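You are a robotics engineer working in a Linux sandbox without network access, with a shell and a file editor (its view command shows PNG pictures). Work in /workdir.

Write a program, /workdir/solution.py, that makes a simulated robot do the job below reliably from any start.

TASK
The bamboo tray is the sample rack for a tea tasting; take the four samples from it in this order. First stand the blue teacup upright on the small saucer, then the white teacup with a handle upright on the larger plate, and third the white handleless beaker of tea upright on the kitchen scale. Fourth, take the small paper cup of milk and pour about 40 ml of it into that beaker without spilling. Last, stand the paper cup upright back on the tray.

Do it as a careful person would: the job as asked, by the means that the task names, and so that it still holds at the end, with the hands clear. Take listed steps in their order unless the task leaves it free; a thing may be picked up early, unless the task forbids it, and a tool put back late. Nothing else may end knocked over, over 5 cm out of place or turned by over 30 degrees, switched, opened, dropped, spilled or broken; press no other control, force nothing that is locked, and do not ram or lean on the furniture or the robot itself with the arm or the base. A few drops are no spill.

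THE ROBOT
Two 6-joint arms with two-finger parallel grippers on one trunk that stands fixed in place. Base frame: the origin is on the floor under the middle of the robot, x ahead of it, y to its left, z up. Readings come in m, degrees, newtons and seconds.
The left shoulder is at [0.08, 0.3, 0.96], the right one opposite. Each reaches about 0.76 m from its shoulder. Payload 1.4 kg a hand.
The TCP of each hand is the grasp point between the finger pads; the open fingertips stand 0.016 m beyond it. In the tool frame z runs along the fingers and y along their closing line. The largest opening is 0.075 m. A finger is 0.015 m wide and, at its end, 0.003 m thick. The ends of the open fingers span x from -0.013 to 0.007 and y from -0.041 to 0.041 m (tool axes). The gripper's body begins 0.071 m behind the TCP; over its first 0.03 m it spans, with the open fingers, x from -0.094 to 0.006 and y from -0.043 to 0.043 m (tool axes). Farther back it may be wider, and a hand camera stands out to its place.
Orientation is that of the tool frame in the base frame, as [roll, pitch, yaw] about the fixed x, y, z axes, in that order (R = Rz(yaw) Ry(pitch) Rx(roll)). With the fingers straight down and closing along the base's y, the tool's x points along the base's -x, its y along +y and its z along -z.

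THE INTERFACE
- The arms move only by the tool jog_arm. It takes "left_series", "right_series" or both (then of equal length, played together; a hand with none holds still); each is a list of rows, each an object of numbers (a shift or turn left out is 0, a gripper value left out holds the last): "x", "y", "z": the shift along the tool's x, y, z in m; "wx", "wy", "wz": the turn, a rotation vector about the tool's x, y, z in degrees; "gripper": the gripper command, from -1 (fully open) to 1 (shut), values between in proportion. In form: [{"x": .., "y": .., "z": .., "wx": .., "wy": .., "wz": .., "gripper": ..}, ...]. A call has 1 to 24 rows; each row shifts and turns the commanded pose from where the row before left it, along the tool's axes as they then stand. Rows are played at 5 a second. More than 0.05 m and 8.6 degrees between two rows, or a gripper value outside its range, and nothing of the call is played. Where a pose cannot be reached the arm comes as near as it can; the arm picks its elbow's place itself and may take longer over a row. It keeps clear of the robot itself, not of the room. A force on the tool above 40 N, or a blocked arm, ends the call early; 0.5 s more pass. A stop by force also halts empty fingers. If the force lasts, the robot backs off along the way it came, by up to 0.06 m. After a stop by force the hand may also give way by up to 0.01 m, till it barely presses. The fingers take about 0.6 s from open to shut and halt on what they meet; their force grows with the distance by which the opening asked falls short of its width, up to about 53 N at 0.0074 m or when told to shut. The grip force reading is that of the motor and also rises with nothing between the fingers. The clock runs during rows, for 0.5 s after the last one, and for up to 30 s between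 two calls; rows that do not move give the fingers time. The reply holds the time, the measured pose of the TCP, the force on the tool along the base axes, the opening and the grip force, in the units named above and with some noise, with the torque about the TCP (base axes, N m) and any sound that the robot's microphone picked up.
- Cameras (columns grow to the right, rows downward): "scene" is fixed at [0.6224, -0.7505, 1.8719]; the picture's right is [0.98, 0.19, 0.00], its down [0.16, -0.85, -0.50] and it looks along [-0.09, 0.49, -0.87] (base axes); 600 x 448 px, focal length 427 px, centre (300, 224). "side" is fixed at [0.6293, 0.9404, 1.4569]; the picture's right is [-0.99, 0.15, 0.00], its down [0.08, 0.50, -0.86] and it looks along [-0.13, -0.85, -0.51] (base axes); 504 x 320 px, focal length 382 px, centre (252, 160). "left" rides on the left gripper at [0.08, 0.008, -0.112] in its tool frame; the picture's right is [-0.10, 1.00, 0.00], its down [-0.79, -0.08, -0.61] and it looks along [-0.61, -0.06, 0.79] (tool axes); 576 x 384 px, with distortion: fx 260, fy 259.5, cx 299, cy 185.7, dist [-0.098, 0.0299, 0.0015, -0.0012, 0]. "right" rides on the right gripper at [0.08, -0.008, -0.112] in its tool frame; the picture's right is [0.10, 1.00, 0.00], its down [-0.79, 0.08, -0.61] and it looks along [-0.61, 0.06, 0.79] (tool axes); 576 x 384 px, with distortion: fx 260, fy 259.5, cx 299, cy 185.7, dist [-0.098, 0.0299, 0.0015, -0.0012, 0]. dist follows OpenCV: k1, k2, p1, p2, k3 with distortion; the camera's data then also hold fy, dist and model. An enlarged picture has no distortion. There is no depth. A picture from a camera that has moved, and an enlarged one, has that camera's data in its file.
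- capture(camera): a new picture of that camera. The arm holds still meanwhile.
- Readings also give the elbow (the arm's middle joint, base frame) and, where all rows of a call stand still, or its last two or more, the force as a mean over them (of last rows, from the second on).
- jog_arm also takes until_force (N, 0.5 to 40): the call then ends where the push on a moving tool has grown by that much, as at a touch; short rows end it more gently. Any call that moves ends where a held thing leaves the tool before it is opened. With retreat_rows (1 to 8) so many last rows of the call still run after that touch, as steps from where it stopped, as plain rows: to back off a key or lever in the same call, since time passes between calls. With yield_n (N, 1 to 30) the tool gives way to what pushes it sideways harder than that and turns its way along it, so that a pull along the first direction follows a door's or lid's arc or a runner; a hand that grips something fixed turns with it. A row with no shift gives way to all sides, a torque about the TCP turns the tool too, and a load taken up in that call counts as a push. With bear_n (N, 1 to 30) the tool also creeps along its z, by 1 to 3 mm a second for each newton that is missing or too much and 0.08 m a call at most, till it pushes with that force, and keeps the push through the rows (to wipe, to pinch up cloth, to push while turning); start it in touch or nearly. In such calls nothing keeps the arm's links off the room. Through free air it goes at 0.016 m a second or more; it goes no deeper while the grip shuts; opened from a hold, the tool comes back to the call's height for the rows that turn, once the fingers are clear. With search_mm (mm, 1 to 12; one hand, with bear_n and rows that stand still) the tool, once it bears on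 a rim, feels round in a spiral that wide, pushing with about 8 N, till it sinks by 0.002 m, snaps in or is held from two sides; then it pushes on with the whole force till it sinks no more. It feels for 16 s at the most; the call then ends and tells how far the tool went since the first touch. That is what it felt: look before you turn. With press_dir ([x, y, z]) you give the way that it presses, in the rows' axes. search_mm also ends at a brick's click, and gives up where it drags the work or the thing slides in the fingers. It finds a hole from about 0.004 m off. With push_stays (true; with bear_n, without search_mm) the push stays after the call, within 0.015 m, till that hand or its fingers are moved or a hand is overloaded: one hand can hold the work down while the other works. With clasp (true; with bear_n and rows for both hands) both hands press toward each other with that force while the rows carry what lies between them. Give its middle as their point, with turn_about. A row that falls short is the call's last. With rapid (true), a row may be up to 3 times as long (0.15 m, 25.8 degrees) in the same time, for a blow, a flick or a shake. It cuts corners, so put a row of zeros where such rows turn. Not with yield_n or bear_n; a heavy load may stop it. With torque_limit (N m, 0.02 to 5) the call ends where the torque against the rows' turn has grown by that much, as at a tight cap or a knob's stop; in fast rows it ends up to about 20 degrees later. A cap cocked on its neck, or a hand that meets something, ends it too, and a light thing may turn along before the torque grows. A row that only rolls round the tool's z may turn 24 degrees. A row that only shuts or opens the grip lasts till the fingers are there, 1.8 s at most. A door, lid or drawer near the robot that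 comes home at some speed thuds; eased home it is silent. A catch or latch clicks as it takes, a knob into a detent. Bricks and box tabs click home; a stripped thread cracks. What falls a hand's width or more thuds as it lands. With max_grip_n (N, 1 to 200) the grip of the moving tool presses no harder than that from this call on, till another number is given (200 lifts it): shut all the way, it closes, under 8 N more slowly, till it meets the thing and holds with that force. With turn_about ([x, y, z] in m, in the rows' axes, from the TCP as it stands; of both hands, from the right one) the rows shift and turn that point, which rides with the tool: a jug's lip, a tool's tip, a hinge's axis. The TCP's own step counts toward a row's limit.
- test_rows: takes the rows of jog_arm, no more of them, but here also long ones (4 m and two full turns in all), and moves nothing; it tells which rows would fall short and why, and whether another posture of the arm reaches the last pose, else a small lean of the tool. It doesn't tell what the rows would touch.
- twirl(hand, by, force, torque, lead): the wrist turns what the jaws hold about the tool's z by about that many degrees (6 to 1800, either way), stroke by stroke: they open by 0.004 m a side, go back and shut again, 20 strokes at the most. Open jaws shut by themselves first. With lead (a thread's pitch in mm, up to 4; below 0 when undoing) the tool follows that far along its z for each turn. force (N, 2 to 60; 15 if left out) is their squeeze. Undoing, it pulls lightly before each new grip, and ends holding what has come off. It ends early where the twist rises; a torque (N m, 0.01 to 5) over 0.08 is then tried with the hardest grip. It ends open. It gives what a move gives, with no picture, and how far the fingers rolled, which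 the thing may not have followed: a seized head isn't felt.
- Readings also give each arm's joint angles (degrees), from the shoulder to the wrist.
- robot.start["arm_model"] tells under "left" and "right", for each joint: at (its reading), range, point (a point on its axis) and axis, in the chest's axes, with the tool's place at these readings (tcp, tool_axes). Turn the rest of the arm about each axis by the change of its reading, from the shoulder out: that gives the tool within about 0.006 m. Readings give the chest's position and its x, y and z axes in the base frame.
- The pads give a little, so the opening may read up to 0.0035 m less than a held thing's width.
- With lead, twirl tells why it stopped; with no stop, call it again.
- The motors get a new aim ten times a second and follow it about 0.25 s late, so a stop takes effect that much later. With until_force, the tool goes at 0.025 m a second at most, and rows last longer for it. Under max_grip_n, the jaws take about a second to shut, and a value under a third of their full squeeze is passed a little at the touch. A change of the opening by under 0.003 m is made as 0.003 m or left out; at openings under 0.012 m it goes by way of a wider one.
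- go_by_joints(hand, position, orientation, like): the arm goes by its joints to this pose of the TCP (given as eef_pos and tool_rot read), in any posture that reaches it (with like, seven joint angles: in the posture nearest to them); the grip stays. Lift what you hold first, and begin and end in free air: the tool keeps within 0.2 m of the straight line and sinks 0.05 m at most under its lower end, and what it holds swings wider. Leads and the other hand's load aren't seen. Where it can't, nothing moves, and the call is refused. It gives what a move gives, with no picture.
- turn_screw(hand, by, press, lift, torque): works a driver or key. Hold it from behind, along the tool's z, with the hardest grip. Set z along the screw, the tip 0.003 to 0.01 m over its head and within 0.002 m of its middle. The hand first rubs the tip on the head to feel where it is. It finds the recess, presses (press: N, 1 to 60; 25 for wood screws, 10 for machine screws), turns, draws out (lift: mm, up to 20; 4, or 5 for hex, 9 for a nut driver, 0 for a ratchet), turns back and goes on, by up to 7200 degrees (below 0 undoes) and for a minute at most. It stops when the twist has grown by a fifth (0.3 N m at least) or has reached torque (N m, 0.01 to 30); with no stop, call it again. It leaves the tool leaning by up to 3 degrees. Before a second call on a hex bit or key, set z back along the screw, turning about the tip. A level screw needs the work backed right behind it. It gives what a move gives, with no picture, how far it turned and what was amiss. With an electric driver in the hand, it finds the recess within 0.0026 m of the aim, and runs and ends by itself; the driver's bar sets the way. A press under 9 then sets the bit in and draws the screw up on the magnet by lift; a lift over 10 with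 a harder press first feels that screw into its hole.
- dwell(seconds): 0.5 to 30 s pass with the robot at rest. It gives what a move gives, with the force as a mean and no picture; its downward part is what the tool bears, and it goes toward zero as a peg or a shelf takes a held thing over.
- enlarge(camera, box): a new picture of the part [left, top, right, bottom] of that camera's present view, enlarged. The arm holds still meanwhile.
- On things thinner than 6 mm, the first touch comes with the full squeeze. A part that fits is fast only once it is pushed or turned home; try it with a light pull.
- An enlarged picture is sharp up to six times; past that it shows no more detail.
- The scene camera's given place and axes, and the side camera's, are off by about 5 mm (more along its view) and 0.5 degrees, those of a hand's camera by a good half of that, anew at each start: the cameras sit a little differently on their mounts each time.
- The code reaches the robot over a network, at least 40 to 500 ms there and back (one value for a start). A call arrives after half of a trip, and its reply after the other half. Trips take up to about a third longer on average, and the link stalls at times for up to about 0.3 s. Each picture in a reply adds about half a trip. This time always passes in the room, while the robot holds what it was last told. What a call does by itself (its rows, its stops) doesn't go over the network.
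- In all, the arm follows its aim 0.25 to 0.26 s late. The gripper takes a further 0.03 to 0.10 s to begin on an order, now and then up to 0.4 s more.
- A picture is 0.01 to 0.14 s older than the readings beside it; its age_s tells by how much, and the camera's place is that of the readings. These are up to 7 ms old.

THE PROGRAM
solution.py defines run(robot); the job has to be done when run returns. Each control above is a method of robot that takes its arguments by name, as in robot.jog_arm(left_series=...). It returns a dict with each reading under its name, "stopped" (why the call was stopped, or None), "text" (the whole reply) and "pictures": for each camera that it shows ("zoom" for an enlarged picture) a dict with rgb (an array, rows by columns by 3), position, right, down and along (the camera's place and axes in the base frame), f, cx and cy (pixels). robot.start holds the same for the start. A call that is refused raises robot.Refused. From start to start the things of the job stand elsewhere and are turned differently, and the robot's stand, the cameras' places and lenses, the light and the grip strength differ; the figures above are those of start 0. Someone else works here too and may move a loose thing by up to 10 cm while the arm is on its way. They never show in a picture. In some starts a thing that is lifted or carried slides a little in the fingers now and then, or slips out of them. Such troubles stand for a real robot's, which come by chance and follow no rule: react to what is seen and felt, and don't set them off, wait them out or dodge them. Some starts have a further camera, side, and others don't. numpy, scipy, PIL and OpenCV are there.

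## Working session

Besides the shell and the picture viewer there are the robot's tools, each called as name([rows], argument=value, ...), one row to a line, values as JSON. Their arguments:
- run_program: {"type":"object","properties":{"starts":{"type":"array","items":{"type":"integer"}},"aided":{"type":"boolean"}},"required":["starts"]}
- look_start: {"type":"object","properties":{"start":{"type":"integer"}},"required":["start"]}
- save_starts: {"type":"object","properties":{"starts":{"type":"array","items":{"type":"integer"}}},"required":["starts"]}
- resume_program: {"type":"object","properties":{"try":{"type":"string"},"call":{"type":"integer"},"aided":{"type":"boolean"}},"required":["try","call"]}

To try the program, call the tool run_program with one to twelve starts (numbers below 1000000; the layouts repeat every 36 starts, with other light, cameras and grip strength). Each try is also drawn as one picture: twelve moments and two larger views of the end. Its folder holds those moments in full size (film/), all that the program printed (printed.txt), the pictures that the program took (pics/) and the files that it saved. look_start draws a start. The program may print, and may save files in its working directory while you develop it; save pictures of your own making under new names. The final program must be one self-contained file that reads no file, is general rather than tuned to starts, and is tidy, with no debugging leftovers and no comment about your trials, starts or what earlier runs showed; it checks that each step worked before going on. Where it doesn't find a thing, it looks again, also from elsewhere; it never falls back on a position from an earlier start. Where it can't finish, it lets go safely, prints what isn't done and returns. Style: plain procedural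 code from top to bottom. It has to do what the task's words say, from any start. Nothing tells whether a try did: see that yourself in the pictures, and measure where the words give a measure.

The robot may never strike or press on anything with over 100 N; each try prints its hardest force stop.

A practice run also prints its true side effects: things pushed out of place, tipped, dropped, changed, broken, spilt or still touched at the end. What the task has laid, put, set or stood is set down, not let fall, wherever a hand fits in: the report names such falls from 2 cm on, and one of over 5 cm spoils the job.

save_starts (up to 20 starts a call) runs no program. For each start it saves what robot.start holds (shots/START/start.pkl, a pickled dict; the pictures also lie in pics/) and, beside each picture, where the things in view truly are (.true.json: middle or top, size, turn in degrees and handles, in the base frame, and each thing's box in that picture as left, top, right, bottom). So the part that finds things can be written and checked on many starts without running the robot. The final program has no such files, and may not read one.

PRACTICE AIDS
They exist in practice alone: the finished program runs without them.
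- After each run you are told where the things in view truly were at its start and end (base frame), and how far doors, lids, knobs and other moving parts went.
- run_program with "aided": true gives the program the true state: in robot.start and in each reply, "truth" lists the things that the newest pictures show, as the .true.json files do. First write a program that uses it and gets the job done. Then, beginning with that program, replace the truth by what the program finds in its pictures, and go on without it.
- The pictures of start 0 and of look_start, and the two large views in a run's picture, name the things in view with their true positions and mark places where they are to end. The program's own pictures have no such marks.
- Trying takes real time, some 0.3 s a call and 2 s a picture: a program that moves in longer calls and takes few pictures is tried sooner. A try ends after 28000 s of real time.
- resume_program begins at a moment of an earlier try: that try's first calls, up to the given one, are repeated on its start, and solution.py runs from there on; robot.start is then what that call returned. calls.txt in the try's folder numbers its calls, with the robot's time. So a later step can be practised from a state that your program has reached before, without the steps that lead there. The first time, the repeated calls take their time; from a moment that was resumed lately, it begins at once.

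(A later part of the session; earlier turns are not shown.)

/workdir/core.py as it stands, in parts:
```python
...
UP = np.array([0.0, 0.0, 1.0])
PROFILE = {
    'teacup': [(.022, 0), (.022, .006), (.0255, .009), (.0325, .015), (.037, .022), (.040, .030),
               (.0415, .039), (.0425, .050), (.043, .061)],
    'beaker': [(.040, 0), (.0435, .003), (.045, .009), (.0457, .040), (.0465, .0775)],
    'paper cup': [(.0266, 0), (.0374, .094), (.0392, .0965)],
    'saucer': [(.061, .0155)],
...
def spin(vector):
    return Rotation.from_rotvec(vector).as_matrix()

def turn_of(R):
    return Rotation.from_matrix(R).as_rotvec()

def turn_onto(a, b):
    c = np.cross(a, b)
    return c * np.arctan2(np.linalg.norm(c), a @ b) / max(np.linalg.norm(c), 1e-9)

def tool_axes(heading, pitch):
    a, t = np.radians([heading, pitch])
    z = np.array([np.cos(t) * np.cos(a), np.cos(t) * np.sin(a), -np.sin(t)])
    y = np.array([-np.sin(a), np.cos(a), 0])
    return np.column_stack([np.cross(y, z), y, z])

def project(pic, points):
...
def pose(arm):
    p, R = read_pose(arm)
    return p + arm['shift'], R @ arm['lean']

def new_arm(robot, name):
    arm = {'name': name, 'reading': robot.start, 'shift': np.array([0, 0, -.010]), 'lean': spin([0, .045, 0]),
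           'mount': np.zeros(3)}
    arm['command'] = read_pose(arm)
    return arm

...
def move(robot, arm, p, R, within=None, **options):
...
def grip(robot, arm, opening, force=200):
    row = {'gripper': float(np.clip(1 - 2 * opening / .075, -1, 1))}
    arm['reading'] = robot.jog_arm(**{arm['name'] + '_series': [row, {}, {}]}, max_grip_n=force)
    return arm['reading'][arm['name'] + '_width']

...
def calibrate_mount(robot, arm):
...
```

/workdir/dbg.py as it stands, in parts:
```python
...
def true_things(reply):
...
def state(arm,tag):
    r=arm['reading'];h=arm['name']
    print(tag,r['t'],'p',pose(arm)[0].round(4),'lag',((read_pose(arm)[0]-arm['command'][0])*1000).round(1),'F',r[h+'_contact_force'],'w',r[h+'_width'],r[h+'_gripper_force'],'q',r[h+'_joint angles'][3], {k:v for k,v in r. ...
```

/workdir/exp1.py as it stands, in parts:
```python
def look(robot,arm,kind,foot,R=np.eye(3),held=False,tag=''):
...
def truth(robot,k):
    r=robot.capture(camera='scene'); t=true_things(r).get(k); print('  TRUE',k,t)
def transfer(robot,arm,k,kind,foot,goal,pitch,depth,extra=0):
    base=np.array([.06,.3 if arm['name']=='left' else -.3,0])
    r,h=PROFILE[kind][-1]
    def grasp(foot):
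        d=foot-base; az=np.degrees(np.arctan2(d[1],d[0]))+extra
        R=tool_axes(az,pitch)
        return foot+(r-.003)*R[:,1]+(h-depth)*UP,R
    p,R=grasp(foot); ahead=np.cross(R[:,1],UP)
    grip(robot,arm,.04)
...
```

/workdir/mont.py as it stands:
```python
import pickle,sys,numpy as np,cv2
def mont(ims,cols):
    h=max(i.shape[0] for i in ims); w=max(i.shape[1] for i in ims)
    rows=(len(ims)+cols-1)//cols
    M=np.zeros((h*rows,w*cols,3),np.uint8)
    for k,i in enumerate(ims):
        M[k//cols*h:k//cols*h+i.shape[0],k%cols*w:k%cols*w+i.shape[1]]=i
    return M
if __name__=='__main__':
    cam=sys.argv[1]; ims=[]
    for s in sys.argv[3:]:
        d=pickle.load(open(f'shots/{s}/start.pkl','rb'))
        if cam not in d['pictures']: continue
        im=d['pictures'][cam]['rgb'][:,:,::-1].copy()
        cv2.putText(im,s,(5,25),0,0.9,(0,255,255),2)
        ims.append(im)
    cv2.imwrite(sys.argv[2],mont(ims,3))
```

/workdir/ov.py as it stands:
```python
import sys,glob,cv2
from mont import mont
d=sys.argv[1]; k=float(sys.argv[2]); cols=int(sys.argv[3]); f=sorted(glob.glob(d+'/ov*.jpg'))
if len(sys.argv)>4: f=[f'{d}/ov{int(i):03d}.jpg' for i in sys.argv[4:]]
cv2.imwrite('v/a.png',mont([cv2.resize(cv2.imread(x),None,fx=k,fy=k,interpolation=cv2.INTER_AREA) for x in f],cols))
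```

View /workdir/v/a.png

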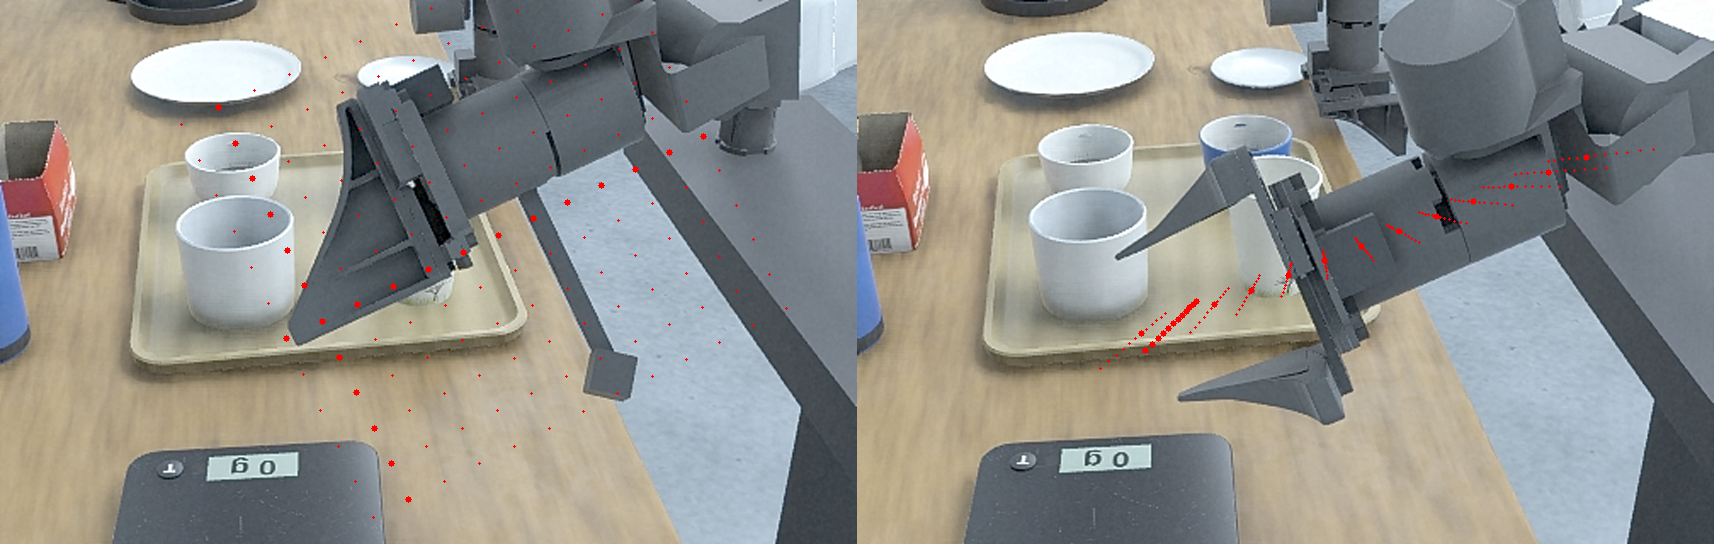

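```bash
cd /workdir
python3 - <<'E'
s=open('exp1.py').read()
s=s[:s.index('def transfer')]
s+='''
def take(robot,arm,k,kind,foot,pitch,depth,extra=0,force=200):
    base=np.array([.06,.3 if arm['name']=='left' else -.3,0])
    r,h=PROFILE[kind][-1]
    def grasp(foot):
        d=foot-base; az=np.degrees(np.arctan2(d[1],d[0]))+extra
        R=tool_axes(az,pitch)
        return foot+(r-.003)*R[:,1]+(h-depth)*UP,R
    p,R=grasp(foot); ahead=np.cross(R[:,1],UP)
    grip(robot,arm,.04)
    move(robot,arm,p+.1*UP-.08*ahead,R)
    move(robot,arm,p+.045*UP-.02*ahead,R)
    look(robot,arm,kind,foot,tag='hover')
    move(robot,arm,p+.025*UP,R,within=.002,speed=.06)
    look(robot,arm,kind,foot,tag='low')
    move(robot,arm,p,R,within=.0015,speed=.04); state(arm,'at')
    grip(robot,arm,0,force); state(arm,'shut')
    p1,R1=pose(arm); rel=R1.T@(foot-p1),R1.T
    move(robot,arm,p+.055*UP,R,speed=.05,within=.004); state(arm,'lift')
    p1,R1=pose(arm); f,Rc=look(robot,arm,kind,p1+R1@rel[0],R1@rel[1],held=True,tag='lift'); truth(robot,k)
    return grasp,(R1.T@(f-p1),R1.T@Rc)
def put(robot,arm,k,grasp,goal):
    p2,R2=grasp(goal)
    move(robot,arm,p2+.05*UP,R2,within=.004); state(arm,'over')
    move(robot,arm,p2+.002*UP,R2,speed=.03); state(arm,'down'); truth(robot,k)
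    grip(robot,arm,.035)
    move(robot,arm,p2+.06*UP,R2,speed=.06); truth(robot,k)
    move(robot,arm,p2+.1*UP-.1*np.cross(R2[:,1],UP),R2)
def run(robot):
    T=true_things(robot.start)
    arms={h:new_arm(robot,h) for h in('left',)}
    for h,s in(('left',1),):
        a=arms[h]
        if pose(a)[0][2]<.98: move(robot,a,np.array([.305,s*.3,.99]),tool_axes(0,90))
        move(robot,a,np.array([.29,s*.3,1.1]),tool_axes(0,35),rate=30)
        calibrate_mount(robot,a)
    g,_=take(robot,a,'china beaker','beaker',T['china beaker'][0],33,.012,-8)
    B=T['kitchen scale'][0]+.018*UP
    put(robot,a,'china beaker',g,B)
    g,rel=take(robot,a,'small paper cup','paper cup',T['small paper cup'][0],40,.010,0,25)
    az=np.radians(-10); ahead=np.array([np.cos(az),np.sin(az),0]); left=np.cross(UP,ahead)
    Rg=tool_axes(-10,40); Rc=Rg@rel[1]; Rg=spin(turn_onto(Rc@UP,UP))@Rg
    lip=rel[0]+Rg.T@(.0965*UP-.039*left)
    def pp(phi):
        R=spin(np.radians(phi)*ahead)@Rg; w=np.radians(phi+6.5)
        L=B+.015*left+(.078+.014+min(.1*np.cos(w),.035/np.tan(w)))*UP
        return L-R@lip,R
    move(robot,a,pose(a)[0]+.06*UP,pose(a)[1])
    move(robot,a,*pp(0)); move(robot,a,*pp(20));move(robot,a,*pp(35),within=.003)
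    S=robot.start['pictures']['scene']; D=np.array([.648,.286,.928]); u=project(S,D+[0,.05,.03])
    for phi in list(range(44,80,2))+[60,30,0]:
        move(robot,a,*pp(phi),rate=15); state(a,f'phi {phi}'); print('   lipmiss',((pose(a)[0]-pp(phi)[0])*1000).round(1), np.degrees(turn_of(pose(a)[1]@pp(phi)[1].T)).round(1))
        r=robot.enlarge(camera='scene',box=[*map(float,u-[50,37]),*map(float,u+[50,37])])
        print('  ',true_things(r).get('small paper cup'),[t for t in r['truth'] if 'paper' in t['name'] or 'beaker' in t['name']] if phi in(44,70) else '')
        if phi in (44,56,60,64,68,72,30):
            p1,R1=pose(a); look(robot,a,'paper cup',p1+R1@rel[0],R1@rel[1],held=True,tag=str(phi))
        if phi==66: print(a['reading']['text']); r=robot.dwell(seconds=3); print(r['text']); robot.enlarge(camera='scene',box=[*map(float,u-[50,37]),*map(float,u+[50,37])])
    move(robot,a,g(T['small paper cup'][0])[0]+.12*UP,g(T['small paper cup'][0])[1])
    put(robot,a,'small paper cup',g,T['small paper cup'][0])
'''
open('exp3.py','w').write(s)
E
cat core.py dbg.py exp3.py > solution.py
```

```text
(no output)
```

run_program(starts=[0], aided=true)

```text
start 0: the program ran to its end; ended at 117 s after 108 calls; force stops 0; side effects: tea beaker broken; spilled 153 ml or g; something was spilt; picture: runs/006_start0/film.png
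truly, at the start (base frame, m): teacup middle [0.5, -0.122, 0.947], turned -90.0 degrees; saucer middle [0.44, -0.416, 0.918], turned -84.0 degrees; teacup middle [0.65, -0.122, 0.947], turned -90.0 degrees; side plate middle [0.666, -0.452, 0.92], turned 138.0 degrees; china beaker middle [0.65, 0.06, 0.955], turned 90.0 degrees; kitchen scale middle [0.654, 0.374, 0.919], turned -4.0 degrees; small paper cup middle [0.5, 0.06, 0.965], turned 90.0 degrees; bamboo tray middle [0.58, -0.03, 0.918], turned 90.0 degrees; left crockery cupboard door middle [0.427, 0.254, 0.51], turned to 0.0 degrees (shut 0.0, open 108.0); kitchen scale tare button middle [0.703, 0.284, 0.929], slid to -0.0 (shut 0.0, open 0.002); right crockery cupboard door middle [0.427, -0.194, 0.51], turned to 0.0 degrees (shut 0.0, open 108.0)
truly, at the end (base frame, m): teacup middle [0.5, -0.122, 0.947], turned -90.0 degrees; saucer middle [0.44, -0.416, 0.918], turned -84.0 degrees; teacup middle [0.65, -0.122, 0.947], turned -90.0 degrees; side plate middle [0.666, -0.452, 0.92], turned 138.0 degrees; china beaker middle [-8.516, 2.504, -60.035], turned -110.0 degrees; kitchen scale middle [0.654, 0.374, 0.919], turned -4.0 degrees; small paper cup middle [0.516, 0.069, 0.965], turned 84.0 degrees; bamboo tray middle [0.58, -0.03, 0.918], turned 90.0 degrees; kitchen scale tare button middle [0.703, 0.284, 0.929], slid to -0.0 (shut 0.0, open 0.002); right crockery cupboard door middle [0.427, -0.194, 0.51], turned to 0.0 degrees (shut 0.0, open 108.0); flask cup middle [0.858, 0.08, 1.142], turned -90.0 degrees; vacuum flask middle [0.858, 0.08, 1.036], turned -90.0 degrees
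truly, parts that move: left crockery cupboard door turns from 0 (shut) to 108 (open) degrees: 0 at the start, 0 to 0 on the way, 0 at the end; kitchen scale tare button slides from 0 (shut) to 2 (open) mm: -0 at the start, -0 to -0 on the way, -0 at the end; right crockery cupboard door turns from 0 (shut) to 108 (open) degrees: 0 at the start, 0 to 0 on the way, 0 at the end
01, 1.121]
left_tool_rot: [130.8, 41.8, 134.1]
left_contact_force: [-7.0, -1.6, -3.0]
left_torque: [0.04, -0.09, 0.03]
left_width: 0.0049
left_gripper_force: 23.6
left_joint angles: [-10.5, 50.8, 0.0, 19.2, 49.3, 93.2, -38.5]
left_elbow: [0.281, 0.3409, 1.127]
left hand out of reach, approached as far as the arm can: row 8 (row 8: the arm is stretched; short by 0.003 m and 4.0 degrees)
right_eef_pos: [0.308, -0.3026, 0.8846]
right_tool_rot: [-179.5, 0.7, -179.9]
right_contact_force: [0.4, -0.4, -0.2]
right_torque: [0.02, 0.0, 0.01]
right_width: 0.075
right_gripper_force: 0.1
right_joint angles: [-0.2, 7.9, 0.0, 118.3, 53.2, 90.5, -0.3]
right_elbow: [0.116, -0.2998, 1.222]
left joints allow a turn about the tool's z of: [10.0, 0.0]
chest position: [-0.0, 0.0, 0.9601]
chest axes: [[1.0, 0.0, 0.0], [0.0, 1.0, 0.0], [0.0, 0.0, 1.0]]
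phi 30 99.2 p [0.6716 0.449  1.1115] lag [0. 0. 0.] F [-7.0, -1.6, -3.0] w 0.0049 23.6 q 19.2 {}
   lipmiss [-2.7 -4.9 17.2] [ 9.6 -3.9  0.4]
   (array([0.666, 0.443, 0.957]), 37, 100.0) 
  look 30 d [  4.7  -0.5 -13.7] tilt [ 39.  -10.1   0. ] q 0.72 0.77
STOP t: 101.6
left_eef_pos: [0.666, 0.4504, 1.1048]
left_tool_rot: [135.0, 41.7, 136.5]
left_contact_force: [-0.7, -0.5, -1.0]
left_torque: [0.05, -0.05, 0.02]
left_width: 0.0049
left_gripper_force: 24.1
left_joint angles: [-11.0, 51.6, 0.0, 19.3, 51.0, 91.6, -37.5]
left_elbow: [0.2829, 0.3431, 1.124]
left hand out of reach, approached as far as the arm can: row 5 (row 5: the arm is stretched; short by 0.002 m and 3.0 degrees)
right_eef_pos: [0.308, -0.3026, 0.8846]
right_tool_rot: [-179.5, 0.6, -179.9]
right_contact_force: [0.0, 0.1, 0.1]
right_torque: [0.03, 0.01, -0.01]
right_width: 0.075
right_gripper_force: 0.0
right_joint angles: [-0.2, 7.9, 0.0, 118.3, 53.2, 90.5, -0.3]
right_elbow: [0.116, -0.2998, 1.222]
left joints allow a turn about the tool's z of: [80.0, 0.0]
chest position: [-0.0, 0.0, 0.9601]
chest axes: [[1.0, 0.0, 0.0], [0.0, 1.0, 0.0], [0.0, 0.0, 1.0]]
phi 0 101.6 p [0.6694 0.4493 1.0953] lag [0. 0. 0.] F [-0.7, -0.5, -1.0] w 0.0049 24.1 q 19.3 {}
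   lipmiss [ -5.7  -9.  -13.8] [37.  -6.9 -0. ]
   (array([0.666, 0.442, 0.968]), 37, 101.0) 
over 108.2 p [0.5189 0.0917 1.0535] lag [ 4.2 -0.7 -1.8] F [2.5, -1.6, -0.5] w 0.0049 23.6 q 84.3 {}
down 110.7 p [0.5214 0.0904 1.0114] lag [ 4.1 -1.4  6.9] F [1.9, -0.4, 3.5] w 0.0049 23.6 q 94.7 {}
  TRUE small paper cup (array([0.509, 0.066, 0.912]), 10, 80.0)
  TRUE small paper cup (array([0.516, 0.069, 0.916]), 0, 84.0)
```

```bash
cd /workdir; grep -v "^left\|^right\|^chest" runs/006_start0/printed.txt | sed 's/array//; s/{}//' | cut -c1-260 | head -60; grep "out of reach" runs/006_start0/printed.txt | head -4; python3 ov.py runs/006_start0 .45 4 1 2 3 4 5 6 7 8
```

```text
mount left [0.2 1.8 4.2]
  look hover d [ 0.2 -2.9 -1.7] tilt [ 0.2 -0.9  0. ] q 0.81 0.86
   shift [ 1.6  3.2 -8.5] lean [ 0.3  3.3 -0.5]
  look low d [ 0.6 -1.4  1.4] tilt [-0.5 -0.4  0. ] q 0.85 0.81
   shift [ 1.6  3.9 -9.7] lean [ 0.2  3.8 -0.3]
at 19.4 p [0.6725 0.0989 0.98  ] lag [ 4.   1.5 -7.2] F [-1.6, 1.7, -1.7] w 0.04 0.1 q 58.2 
shut 20.9 p [0.6712 0.0963 0.9833] lag [ 2.7 -1.1 -3.9] F [4.8, -1.6, 1.5] w 0.0092 52.9 q 58.2 
lift 24.9 p [0.6717 0.0989 1.0382] lag [ -5.4   4.7 -20.8] F [-4.9, 1.5, -3.5] w 0.0091 53.3 q 19.8 
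  look lift d [-3.   3.9  0.2] tilt [ 2.8  2.6 -0. ] q 0.79 0.8
  TRUE china beaker (([0.64 , 0.067, 0.968]), 1, 81.0)
over 30.7 p [0.6545 0.418  1.042 ] lag [ -6.5  -0.2 -21. ] F [-9.7, -3.0, -8.2] w 0.009 53.3 q 54.0 
down 33.8 p [0.6536 0.4178 0.9935] lag [-1.   0.3 -2. ] F [4.2, 1.1, 2.8] w 0.009 52.7 q 73.3 
  TRUE china beaker (([0.647, 0.371, 0.927]), 2, 110.0)
  TRUE china beaker (([0.649, 0.371, 0.928]), 0, 110.0)
  look hover d [-3.2  3.7  1. ] tilt [-0.9 -0.5  0. ] q 0.9 0.83
   shift [  6.   -1.8 -10.2] lean [-0.1  4.7  0.1]
  look low d [ 1.6  1.3 -1.1] tilt [ 1.   0.5 -0. ] q 0.79 0.81
   shift [ 3.4 -1.1 -9.5] lean [ 0.3  3.8 -0.4]
at 50.5 p [0.518  0.0913 1.0031] lag [ 0.1 -0.4  6.3] F [0.6, -0.2, 1.7] w 0.04 0.0 q 97.0 
shut 53.4 p [0.5175 0.0877 1.0035] lag [-0.4 -4.   6.7] F [-0.1, 0.2, 1.9] w 0.0071 30.5 q 97.2 
lift 56.4 p [0.5179 0.0922 1.0576] lag [-2.3  0.2 -4.9] F [-5.3, 2.7, -4.9] w 0.0062 24.7 q 82.6 
  look lift d [ 5.   7.1 -1.7] tilt [ 4.5 -4.5  0. ] q 0.9 0.7
  TRUE small paper cup (([0.5  , 0.069, 0.96 ]), 7, 79.0)
STOP t: 61.4
STOP t: 62.3
STOP t: 63.3
phi 44 66.7 p [0.6734 0.4439 1.0982] lag [ 0.6 -1.6  6.9] F [-10.4, -3.8, -5.8] w 0.0056 21.6 q 34.1 {'heard': 'crash'}
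   lipmiss [ 0.6 -1.6  6.9] [-0.8 -0.5 -0.4]
   (([0.675, 0.443, 0.972]), 42, 102.0) [{'name': 'china beaker', 'centre': [-8.516, 2.504, -60.035], 'size': [0.094, 0.092, 0.078], 'yaw': -110.0, 'tilt': 155, 'foot_top_z': [-60.092, -59.979]}, {'name': 'small paper cup', 'centre': [0.675, 0.443, 1.043], 'si
  look 44 d [ 7.6  1.8 -9. ] tilt [ 42.  -10.6   0. ] q 0.85 0.75
phi 46 68.4 p [0.6729 0.4472 1.0773] lag [  0.3   3.2 -14. ] F [7.0, 0.6, 1.0] w 0.0056 21.3 q 38.3 
   lipmiss [  0.3   3.2 -14. ] [-1.   2.4  0.1]
   (([0.672, 0.451, 0.952]), 43, 101.0) 
phi 48 69.5 p [0.672  0.446  1.0795] lag [ -0.3   3.6 -11.9] F [13.3, 3.0, 4.9] w 0.0055 20.9 q 43.9 
   lipmiss [ -0.3   3.6 -11.9] [-0.8  1.8  0.2]
   (([0.673, 0.452, 0.954]), 45, 103.0) 
phi 50 70.7 p [0.6719 0.4442 1.0783] lag [ -0.1   3.4 -13.2] F [-3.0, -0.4, -3.2] w 0.0055 21.3 q 46.9 
   lipmiss [ -0.1   3.4 -13.2] [-0.8  2.1  0. ]
   (([0.673, 0.452, 0.954]), 47, 103.0) 
phi 52 71.9 p [0.6723 0.4433 1.0797] lag [  0.6   4.2 -11.9] F [11.7, 1.4, 3.6] w 0.0055 21.4 q 49.9 
   lipmiss [  0.6   4.2 -11.9] [-0.7  1.9 -0.1]
   (([0.674, 0.453, 0.955]), 49, 104.0) 
phi 54 73.1 p [0.6712 0.4407 1.0797] lag [ -0.2   3.4 -12.1] F [8.9, 1.7, 2.7] w 0.0055 21.4 q 53.0 
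   lipmiss [ -0.2   3.4 -12.1] [-0.9  1.9 -0.1]
   (([0.674, 0.452, 0.955]), 51, 104.0) 
phi 56 74.2 p [0.6715 0.4381 1.08  ] lag [  0.4   2.6 -11.9] F [-0.4, 1.0, -1.3] w 0.0055 21.2 q 55.1 
   lipmiss [  0.4   2.6 -11.9] [-0.7  2.1  0.1]
   (([0.674, 0.452, 0.957]), 53, 105.0) 
  look 56 d [ 6.2 -1.9 -1.9] tilt [ 53.8 -11.    0. ] q 0.86 0.72
phi 58 75.8 p [0.6717 0.4371 1.0806] lag [  0.9   3.4 -11.4] F [6.7, 1.2, 1.7] w 0.0055 21.7 q 57.2 
   lipmiss [  0.9   3.4 -11.4] [-0.7  2.   0. ]
   (([0.675, 0.452, 0.959]), 55, 106.0) 
phi 60 77.0 p [0.6718 0.4347 1.0796] lag [  1.4   3.  -12.6] F [8.1, 1.7, 2.8] w 0.0055 21.2 q 60.1 
   lipmiss [  1.4   3.  -12.6] [-0.6  2.  -0.1]
   (([0.676, 0.452, 0.958]), 58, 107.0) 
  look 60 d [ 6.4 -2.1 -2.4] tilt [ 57.8 -12.1   0. ] q 0.9 0.74
phi 62 78.7 p [0.6712 0.4331 1.0798] lag [  1.1   3.4 -12.5] F [12.5, 2.0, 3.6] w 0.0055 21.7 q 62.1 
   lipmiss [  1.1   3.4 -12.5] [-0.8  2.  -0.2]
   (([0.676, 0.452, 0.959]), 59, 108.0) 
phi 64 79.9 p [0.6714 0.4312 1.0797] lag [  1.7   3.5 -12.6] F [6.6, 1.1, 1.8] w 0.0055 20.9 q 64.1 
left hand out of reach, approached as far as the arm can: row 10 (row 10: the arm can't take that pose from this posture; short by 0.005 m and 0.0 degrees)
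left hand out of reach, approached as far as the arm can: row 1 (row 1: the arm can't take that pose from this posture; short by 0.004 m and 0.0 degrees)
left hand out of reach, approached as far as the arm can: row 2 (row 2: the arm can't take that pose from this posture; short by 0.01 m and 2.0 degrees)
left hand out of reach, approached as far as the arm can: row 8 (row 8: the arm is stretched; short by 0.003 m and 4.0 degrees)
```

View /workdir/runs/006_start0/film.png

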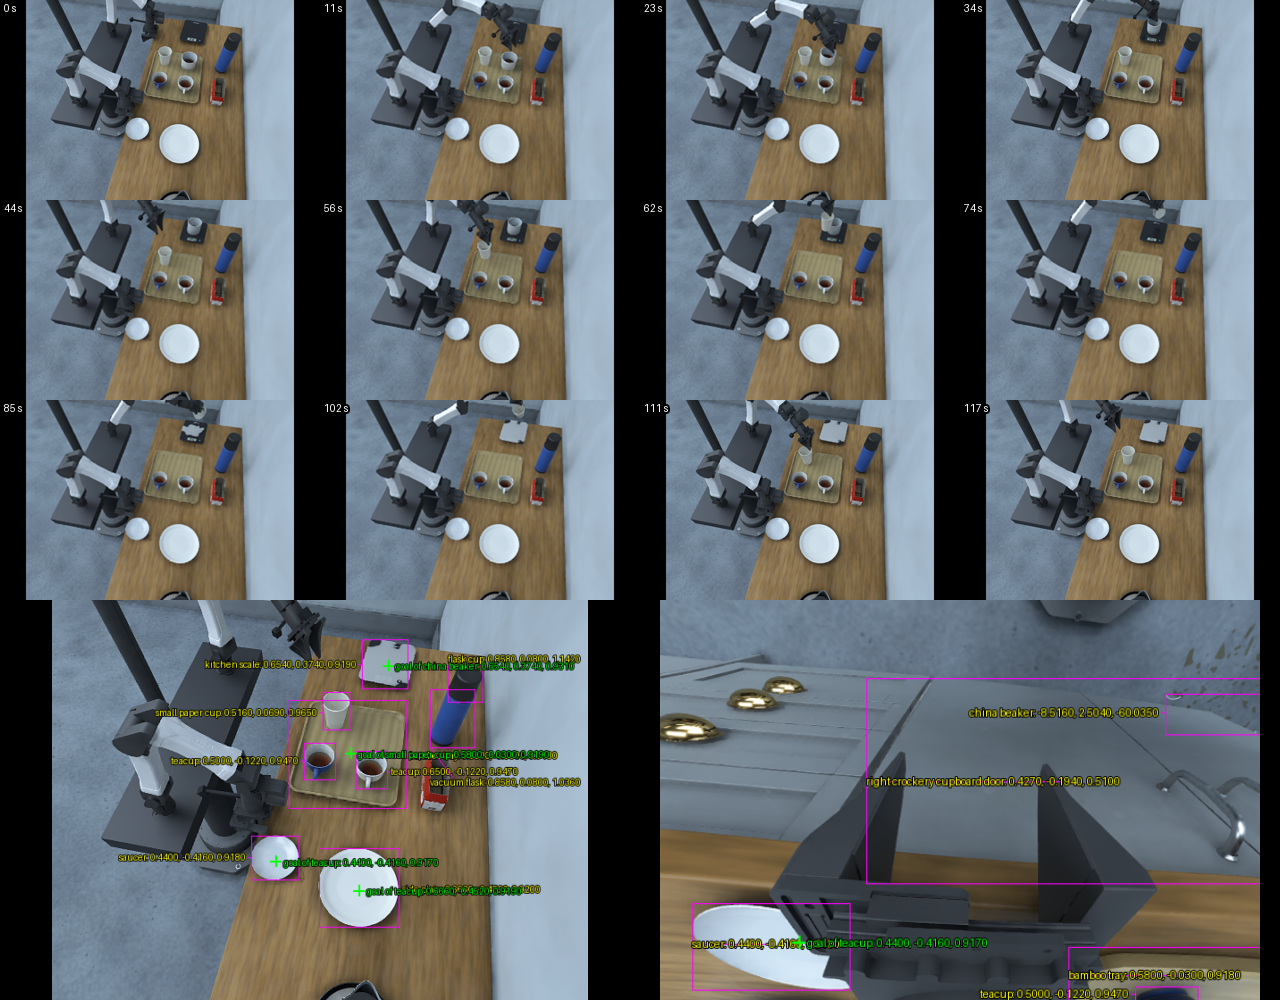

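View /workdir/v/a.png

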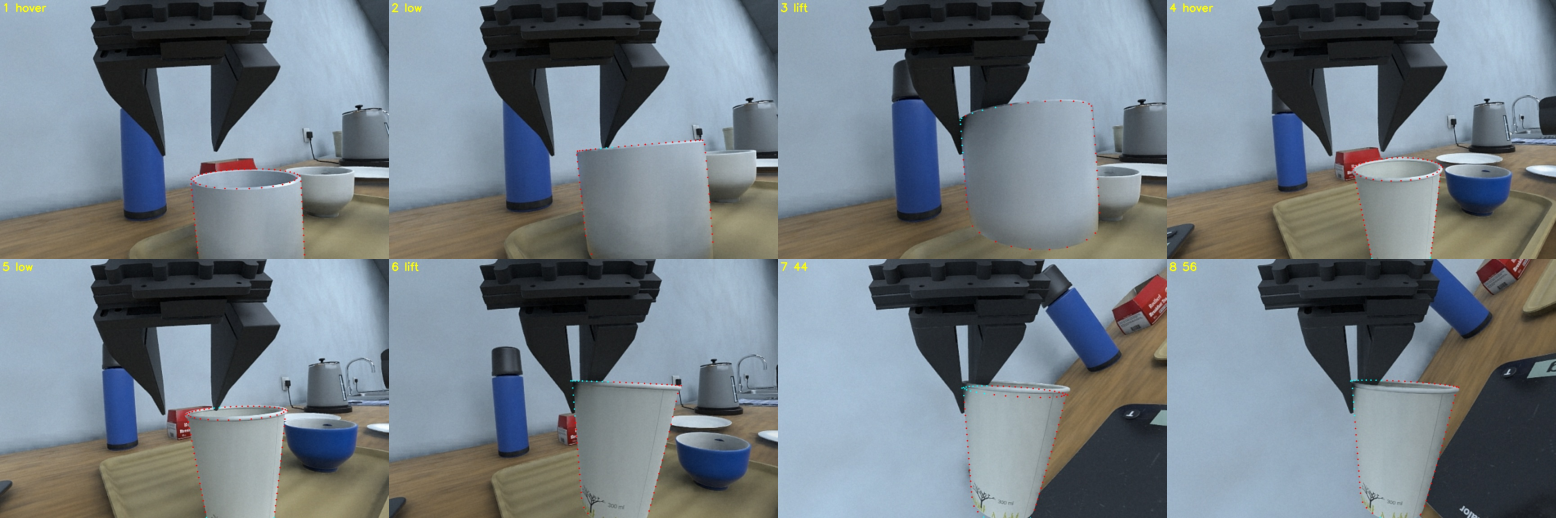

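```bash
cd /workdir
grep -v "^left\|^right\|^chest" runs/006_start0/printed.txt | sed 's/array//; s/{}//' | grep -n "heard\|look" | cut -c1-200 | tail -12
cat > kin.py <<'E'
from core import *
import pickle
def fk(m,q):
    R=np.eye(3);t=np.zeros(3)
    for a0,a,pt,ax in zip(m['at'],q,m['point'],m['axis']):
        S=spin(np.radians(a-a0)*np.array(ax)); pt=np.array(pt)
        t=t+R@(pt-S@pt);R=R@S
    return R@m['tcp']+t,R@np.array(m['tool_axes']).T
for s in (0,5):
  d=pickle.load(open(f'shots/{s}/start.pkl','rb'))
  for h in('left','right'):
    m=d['arm_model'][h];P=np.array(m['point']);A=np.array(m['axis']);T=np.array(m['tool_axes']).T;tcp=np.array(m['tcp'])
    W=P[5]+A[5]*((P[6]-P[5])@A[5])
    print(h,m['range'],np.linalg.norm(P[3]-P[1]).round(4),np.linalg.norm(P[4]-P[3]).round(4),(T.T@(W-tcp)).round(4),(T.T@(W-P[4])).round(4))
    u=P[3]-P[1];f=P[4]-P[3];w=W-P[4]
    el=lambda v:np.degrees(np.arctan2(v[2],v[0]))
    print('   ',m['at'],90-el(u),el(u)-el(f),el(f)-el(w))
E
python3 kin.py
```

```text
15:  look hover d [-3.2  3.7  1. ] tilt [-0.9 -0.5  0. ] q 0.9 0.83
17:  look low d [ 1.6  1.3 -1.1] tilt [ 1.   0.5 -0. ] q 0.79 0.81
22:  look lift d [ 5.   7.1 -1.7] tilt [ 4.5 -4.5  0. ] q 0.9 0.7
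27:phi 44 66.7 p [0.6734 0.4439 1.0982] lag [ 0.6 -1.6  6.9] F [-10.4, -3.8, -5.8] w 0.0056 21.6 q 34.1 {'heard': 'crash'}
30:  look 44 d [ 7.6  1.8 -9. ] tilt [ 42.  -10.6   0. ] q 0.85 0.75
49:  look 56 d [ 6.2 -1.9 -1.9] tilt [ 53.8 -11.    0. ] q 0.86 0.72
56:  look 60 d [ 6.4 -2.1 -2.4] tilt [ 57.8 -12.1   0. ] q 0.9 0.74
63:  look 64 d [ 6.2 -2.2 -1.3] tilt [ 61.6 -12.7   0. ] q 0.9 0.72
72:  look 68 d [ 6.2 -2.1 -1.5] tilt [ 65.9 -14.2   0. ] q 0.92 0.72
79:  look 72 d [ 4.6 -2.1 -0.3] tilt [ 72.1 -13.    0. ] q 0.86 0.74
92:  look 60 d [ 6.1 -1.7 -1.1] tilt [ 60.  -13.5   0. ] q 0.9 0.72
97:  look 30 d [  4.7  -0.5 -13.7] tilt [ 39.  -10.1   0. ] q 0.72 0.77
left [[-148.0, 173.0], [-88.0, 118.0], [0.0, 0.0], [2.0, 175.0], [-88.0, 88.0], [2.0, 178.0], [-118.0, 118.0]] 0.264 0.2523 [-0.044  -0.     -0.1663] [0.     0.0004 0.0739]
    [0.28, 7.82, 0.0, 118.12, 53.57, 89.68, -0.26] 7.816980229805964 104.35559813652615 67.36514131550354
right [[-148.0, 173.0], [-88.0, 118.0], [0.0, 0.0], [2.0, 175.0], [-88.0, 88.0], [2.0, 178.0], [-118.0, 118.0]] 0.264 0.2522 [-4.400e-02  1.000e-04 -1.663e-01] [-0.0001  0.0006  0.074 ]
    [-0.22, 7.86, 0.0, 118.27, 53.22, 90.45, -0.29] 7.859986033422544 104.51520589202758 66.92995692996197
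left [[-148.0, 173.0], [-88.0, 118.0], [0.0, 0.0], [2.0, 175.0], [-88.0, 88.0], [2.0, 178.0], [-118.0, 118.0]] 0.264 0.2523 [-0.0441  0.     -0.1664] [-0.      0.0003  0.074 ]
    [0.2, 4.76, 0.0, 87.48, 87.61, 89.78, -0.24] 4.758234898299733 73.71804339780294 101.36271133164183
right [[-148.0, 173.0], [-88.0, 118.0], [0.0, 0.0], [2.0, 175.0], [-88.0, 88.0], [2.0, 178.0], [-118.0, 118.0]] 0.264 0.2523 [-0.0439  0.     -0.1663] [-0.0003  0.0005  0.0741]
    [-36.2, 1.33, 0.0, 90.78, 87.51, 90.55, -35.92] 1.0637251338913813 74.58945161462644 104.13711611280226
```

save_starts(starts=[36,37,38,39,40,41,42,43,44,45,46,47,48,49,50,51,52,53,54,55])

```text
shots/36: start.pkl, pics/000_scene.true.json, pics/000_right.true.json, pics/000_left.true.json, pics/000_side.true.json
shots/37: start.pkl, pics/000_scene.true.json, pics/000_right.true.json, pics/000_left.true.json, pics/000_side.true.json
shots/38: start.pkl, pics/000_scene.true.json, pics/000_right.true.json, pics/000_left.true.json, pics/000_side.true.json
shots/39: start.pkl, pics/000_scene.true.json, pics/000_right.true.json, pics/000_left.true.json, pics/000_side.true.json
shots/40: start.pkl, pics/000_scene.true.json, pics/000_right.true.json, pics/000_left.true.json, pics/000_side.true.json
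shots/41: start.pkl, pics/000_scene.true.json, pics/000_right.true.json, pics/000_left.true.json, pics/000_side.true.json
shots/42: start.pkl, pics/000_scene.true.json, pics/000_right.true.json, pics/000_left.true.json, pics/000_side.true.json
shots/43: start.pkl, pics/000_scene.true.json, pics/000_right.true.json, pics/000_left.true.json, pics/000_side.true.json
shots/44: start.pkl, pics/000_scene.true.json, pics/000_right.true.json, pics/000_left.true.json, pics/000_side.true.json
shots/45: start.pkl, pics/000_scene.true.json, pics/000_right.true.json, pics/000_left.true.json, pics/000_side.true.json
shots/46: start.pkl, pics/000_scene.true.json, pics/000_right.true.json, pics/000_left.true.json, pics/000_side.true.json
shots/47: start.pkl, pics/000_scene.true.json, pics/000_right.true.json, pics/000_left.true.json, pics/000_side.true.json
shots/48: start.pkl, pics/000_scene.true.json, pics/000_right.true.json, pics/000_left.true.json, pics/000_side.true.json
shots/49: start.pkl, pics/000_scene.true.json, pics/000_right.true.json, pics/000_left.true.json, pics/000_side.true.json
shots/50: start.pkl, pics/000_scene.true.json, pics/000_right.true.json, pics/000_left.true.json, pics/000_side.true.json
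shots/51: start.pkl, pics/000_scene.true.json, pics/000_right.true.json, pics/000_left.true.json, pics/000_side.true.json
shots/52: start.pkl, pics/000_scene.true.json, pics/000_right.true.json, pics/000_left.true.json, pics/000_side.true.json
shots/53: start.pkl, pics/000_scene.true.json, pics/000_right.true.json, pics/000_left.true.json, pics/000_side.true.json
shots/54: start.pkl, pics/000_scene.true.json, pics/000_right.true.json, pics/000_left.true.json, pics/000_side.true.json
shots/55: start.pkl, pics/000_scene.true.json, pics/000_right.true.json, pics/000_left.true.json, pics/000_side.true.json
```

```bash
cd /workdir
python3 -c "
import json,pickle,numpy as np
for s in range(36,56):
    d=pickle.load(open(f'shots/{s}/start.pkl','rb'))
    p=d['pictures']['scene']
    print(s,'side' in d['pictures'] and d['pictures']['side']['position'].round(2).tolist(),p['position'].round(2),p['f'],p['rgb'].shape[:2],np.round(d['left_eef_pos'],2),np.round(d['right_eef_pos'],2),round(d['left_tool_rot'][2]),round(d['right_tool_rot'][2]))
"; python3 mont.py scene v/a.png 36 40 43 45 48 49 50 52 55
```

```text
36 [0.71, 0.95, 1.41] [ 0.5  -0.91  1.7 ] 489.1 (448, 600) [0.31 0.3  0.89] [ 0.31 -0.3   0.88] 180 -180
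37 [0.47, 1.4, 1.47] [0.8  0.89 1.67] 526.2 (448, 600) [0.31 0.3  0.88] [ 0.3  -0.25  0.88] 179 -180
38 [0.69, 1.06, 1.33] [ 0.86 -0.69  1.71] 420.1 (448, 600) [0.3  0.3  0.89] [ 0.31 -0.3   0.88] -180 -180
39 [0.5, 1.42, 1.38] [0.76 0.92 1.62] 587.3 (448, 600) [0.31 0.3  0.88] [ 0.31 -0.3   0.88] -180 180
40 [0.76, 1.0, 1.47] [0.13 0.62 1.87] 470.7 (448, 600) [0.3  0.3  0.89] [ 0.31 -0.3   0.88] 180 180
41 [0.78, 1.09, 1.27] [ 0.64 -0.66  1.93] 435.7 (448, 600) [0.31 0.3  1.03] [ 0.24 -0.46  1.03] 180 180
42 [0.63, 1.03, 1.26] [0.2  0.81 1.64] 502.0 (448, 600) [0.31 0.3  0.88] [ 0.31 -0.3   0.88] 179 180
43 [0.7, 0.96, 1.48] [ 0.53 -1.18  1.73] 615.4 (448, 600) [0.31 0.3  1.03] [ 0.24 -0.46  1.03] 180 180
44 [0.78, 1.74, 1.75] [0.73 0.91 1.7 ] 556.9 (448, 600) [0.31 0.3  1.03] [ 0.24 -0.46  1.03] 180 180
45 [0.87, 1.35, 1.51] [0.55 0.79 1.81] 537.2 (448, 600) [0.31 0.3  0.89] [ 0.31 -0.3   0.88] 180 -180
46 [0.41, 1.74, 1.74] [0.44 0.86 1.76] 488.7 (448, 600) [0.31 0.3  0.88] [ 0.31 -0.3   0.88] 180 -180
47 [0.55, 0.97, 1.29] [ 0.11 -0.57  1.84] 531.3 (448, 600) [0.31 0.3  0.89] [ 0.31 -0.3   0.88] 180 -180
48 [0.79, 1.04, 1.28] [ 0.69 -0.85  1.7 ] 433.5 (448, 600) [0.31 0.3  1.03] [ 0.24 -0.46  1.03] 180 180
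49 [0.45, 0.92, 1.47] [ 0.77 -1.02  2.01] 613.7 (448, 600) [0.31 0.3  0.88] [ 0.31 -0.3   0.88] 180 -180
50 [0.61, 1.46, 1.49] [0.71 0.91 1.76] 514.4 (448, 600) [0.31 0.3  0.89] [ 0.31 -0.3   0.88] 180 -180
51 [0.43, 0.98, 1.5] [-0.1   0.6   2.19] 615.4 (448, 600) [0.31 0.3  0.88] [ 0.31 -0.3   0.88] 180 -180
52 [0.8, 0.97, 1.43] [ 0.82 -0.76  1.69] 426.1 (448, 600) [0.3  0.3  1.03] [ 0.24 -0.46  1.03] -180 180
53 [0.69, 1.04, 1.39] [ 0.51 -0.73  1.84] 505.8 (448, 600) [0.31 0.3  1.03] [ 0.24 -0.46  1.03] 179 180
54 [0.62, 1.02, 1.43] [ 0.39 -0.62  1.94] 579.6 (448, 600) [0.31 0.3  1.03] [ 0.24 -0.46  1.03] 180 -180
55 [0.48, 1.09, 1.35] [ 0.82 -0.61  1.77] 455.8 (448, 600) [0.31 0.3  1.03] [ 0.24 -0.46  1.03] 180 180
```

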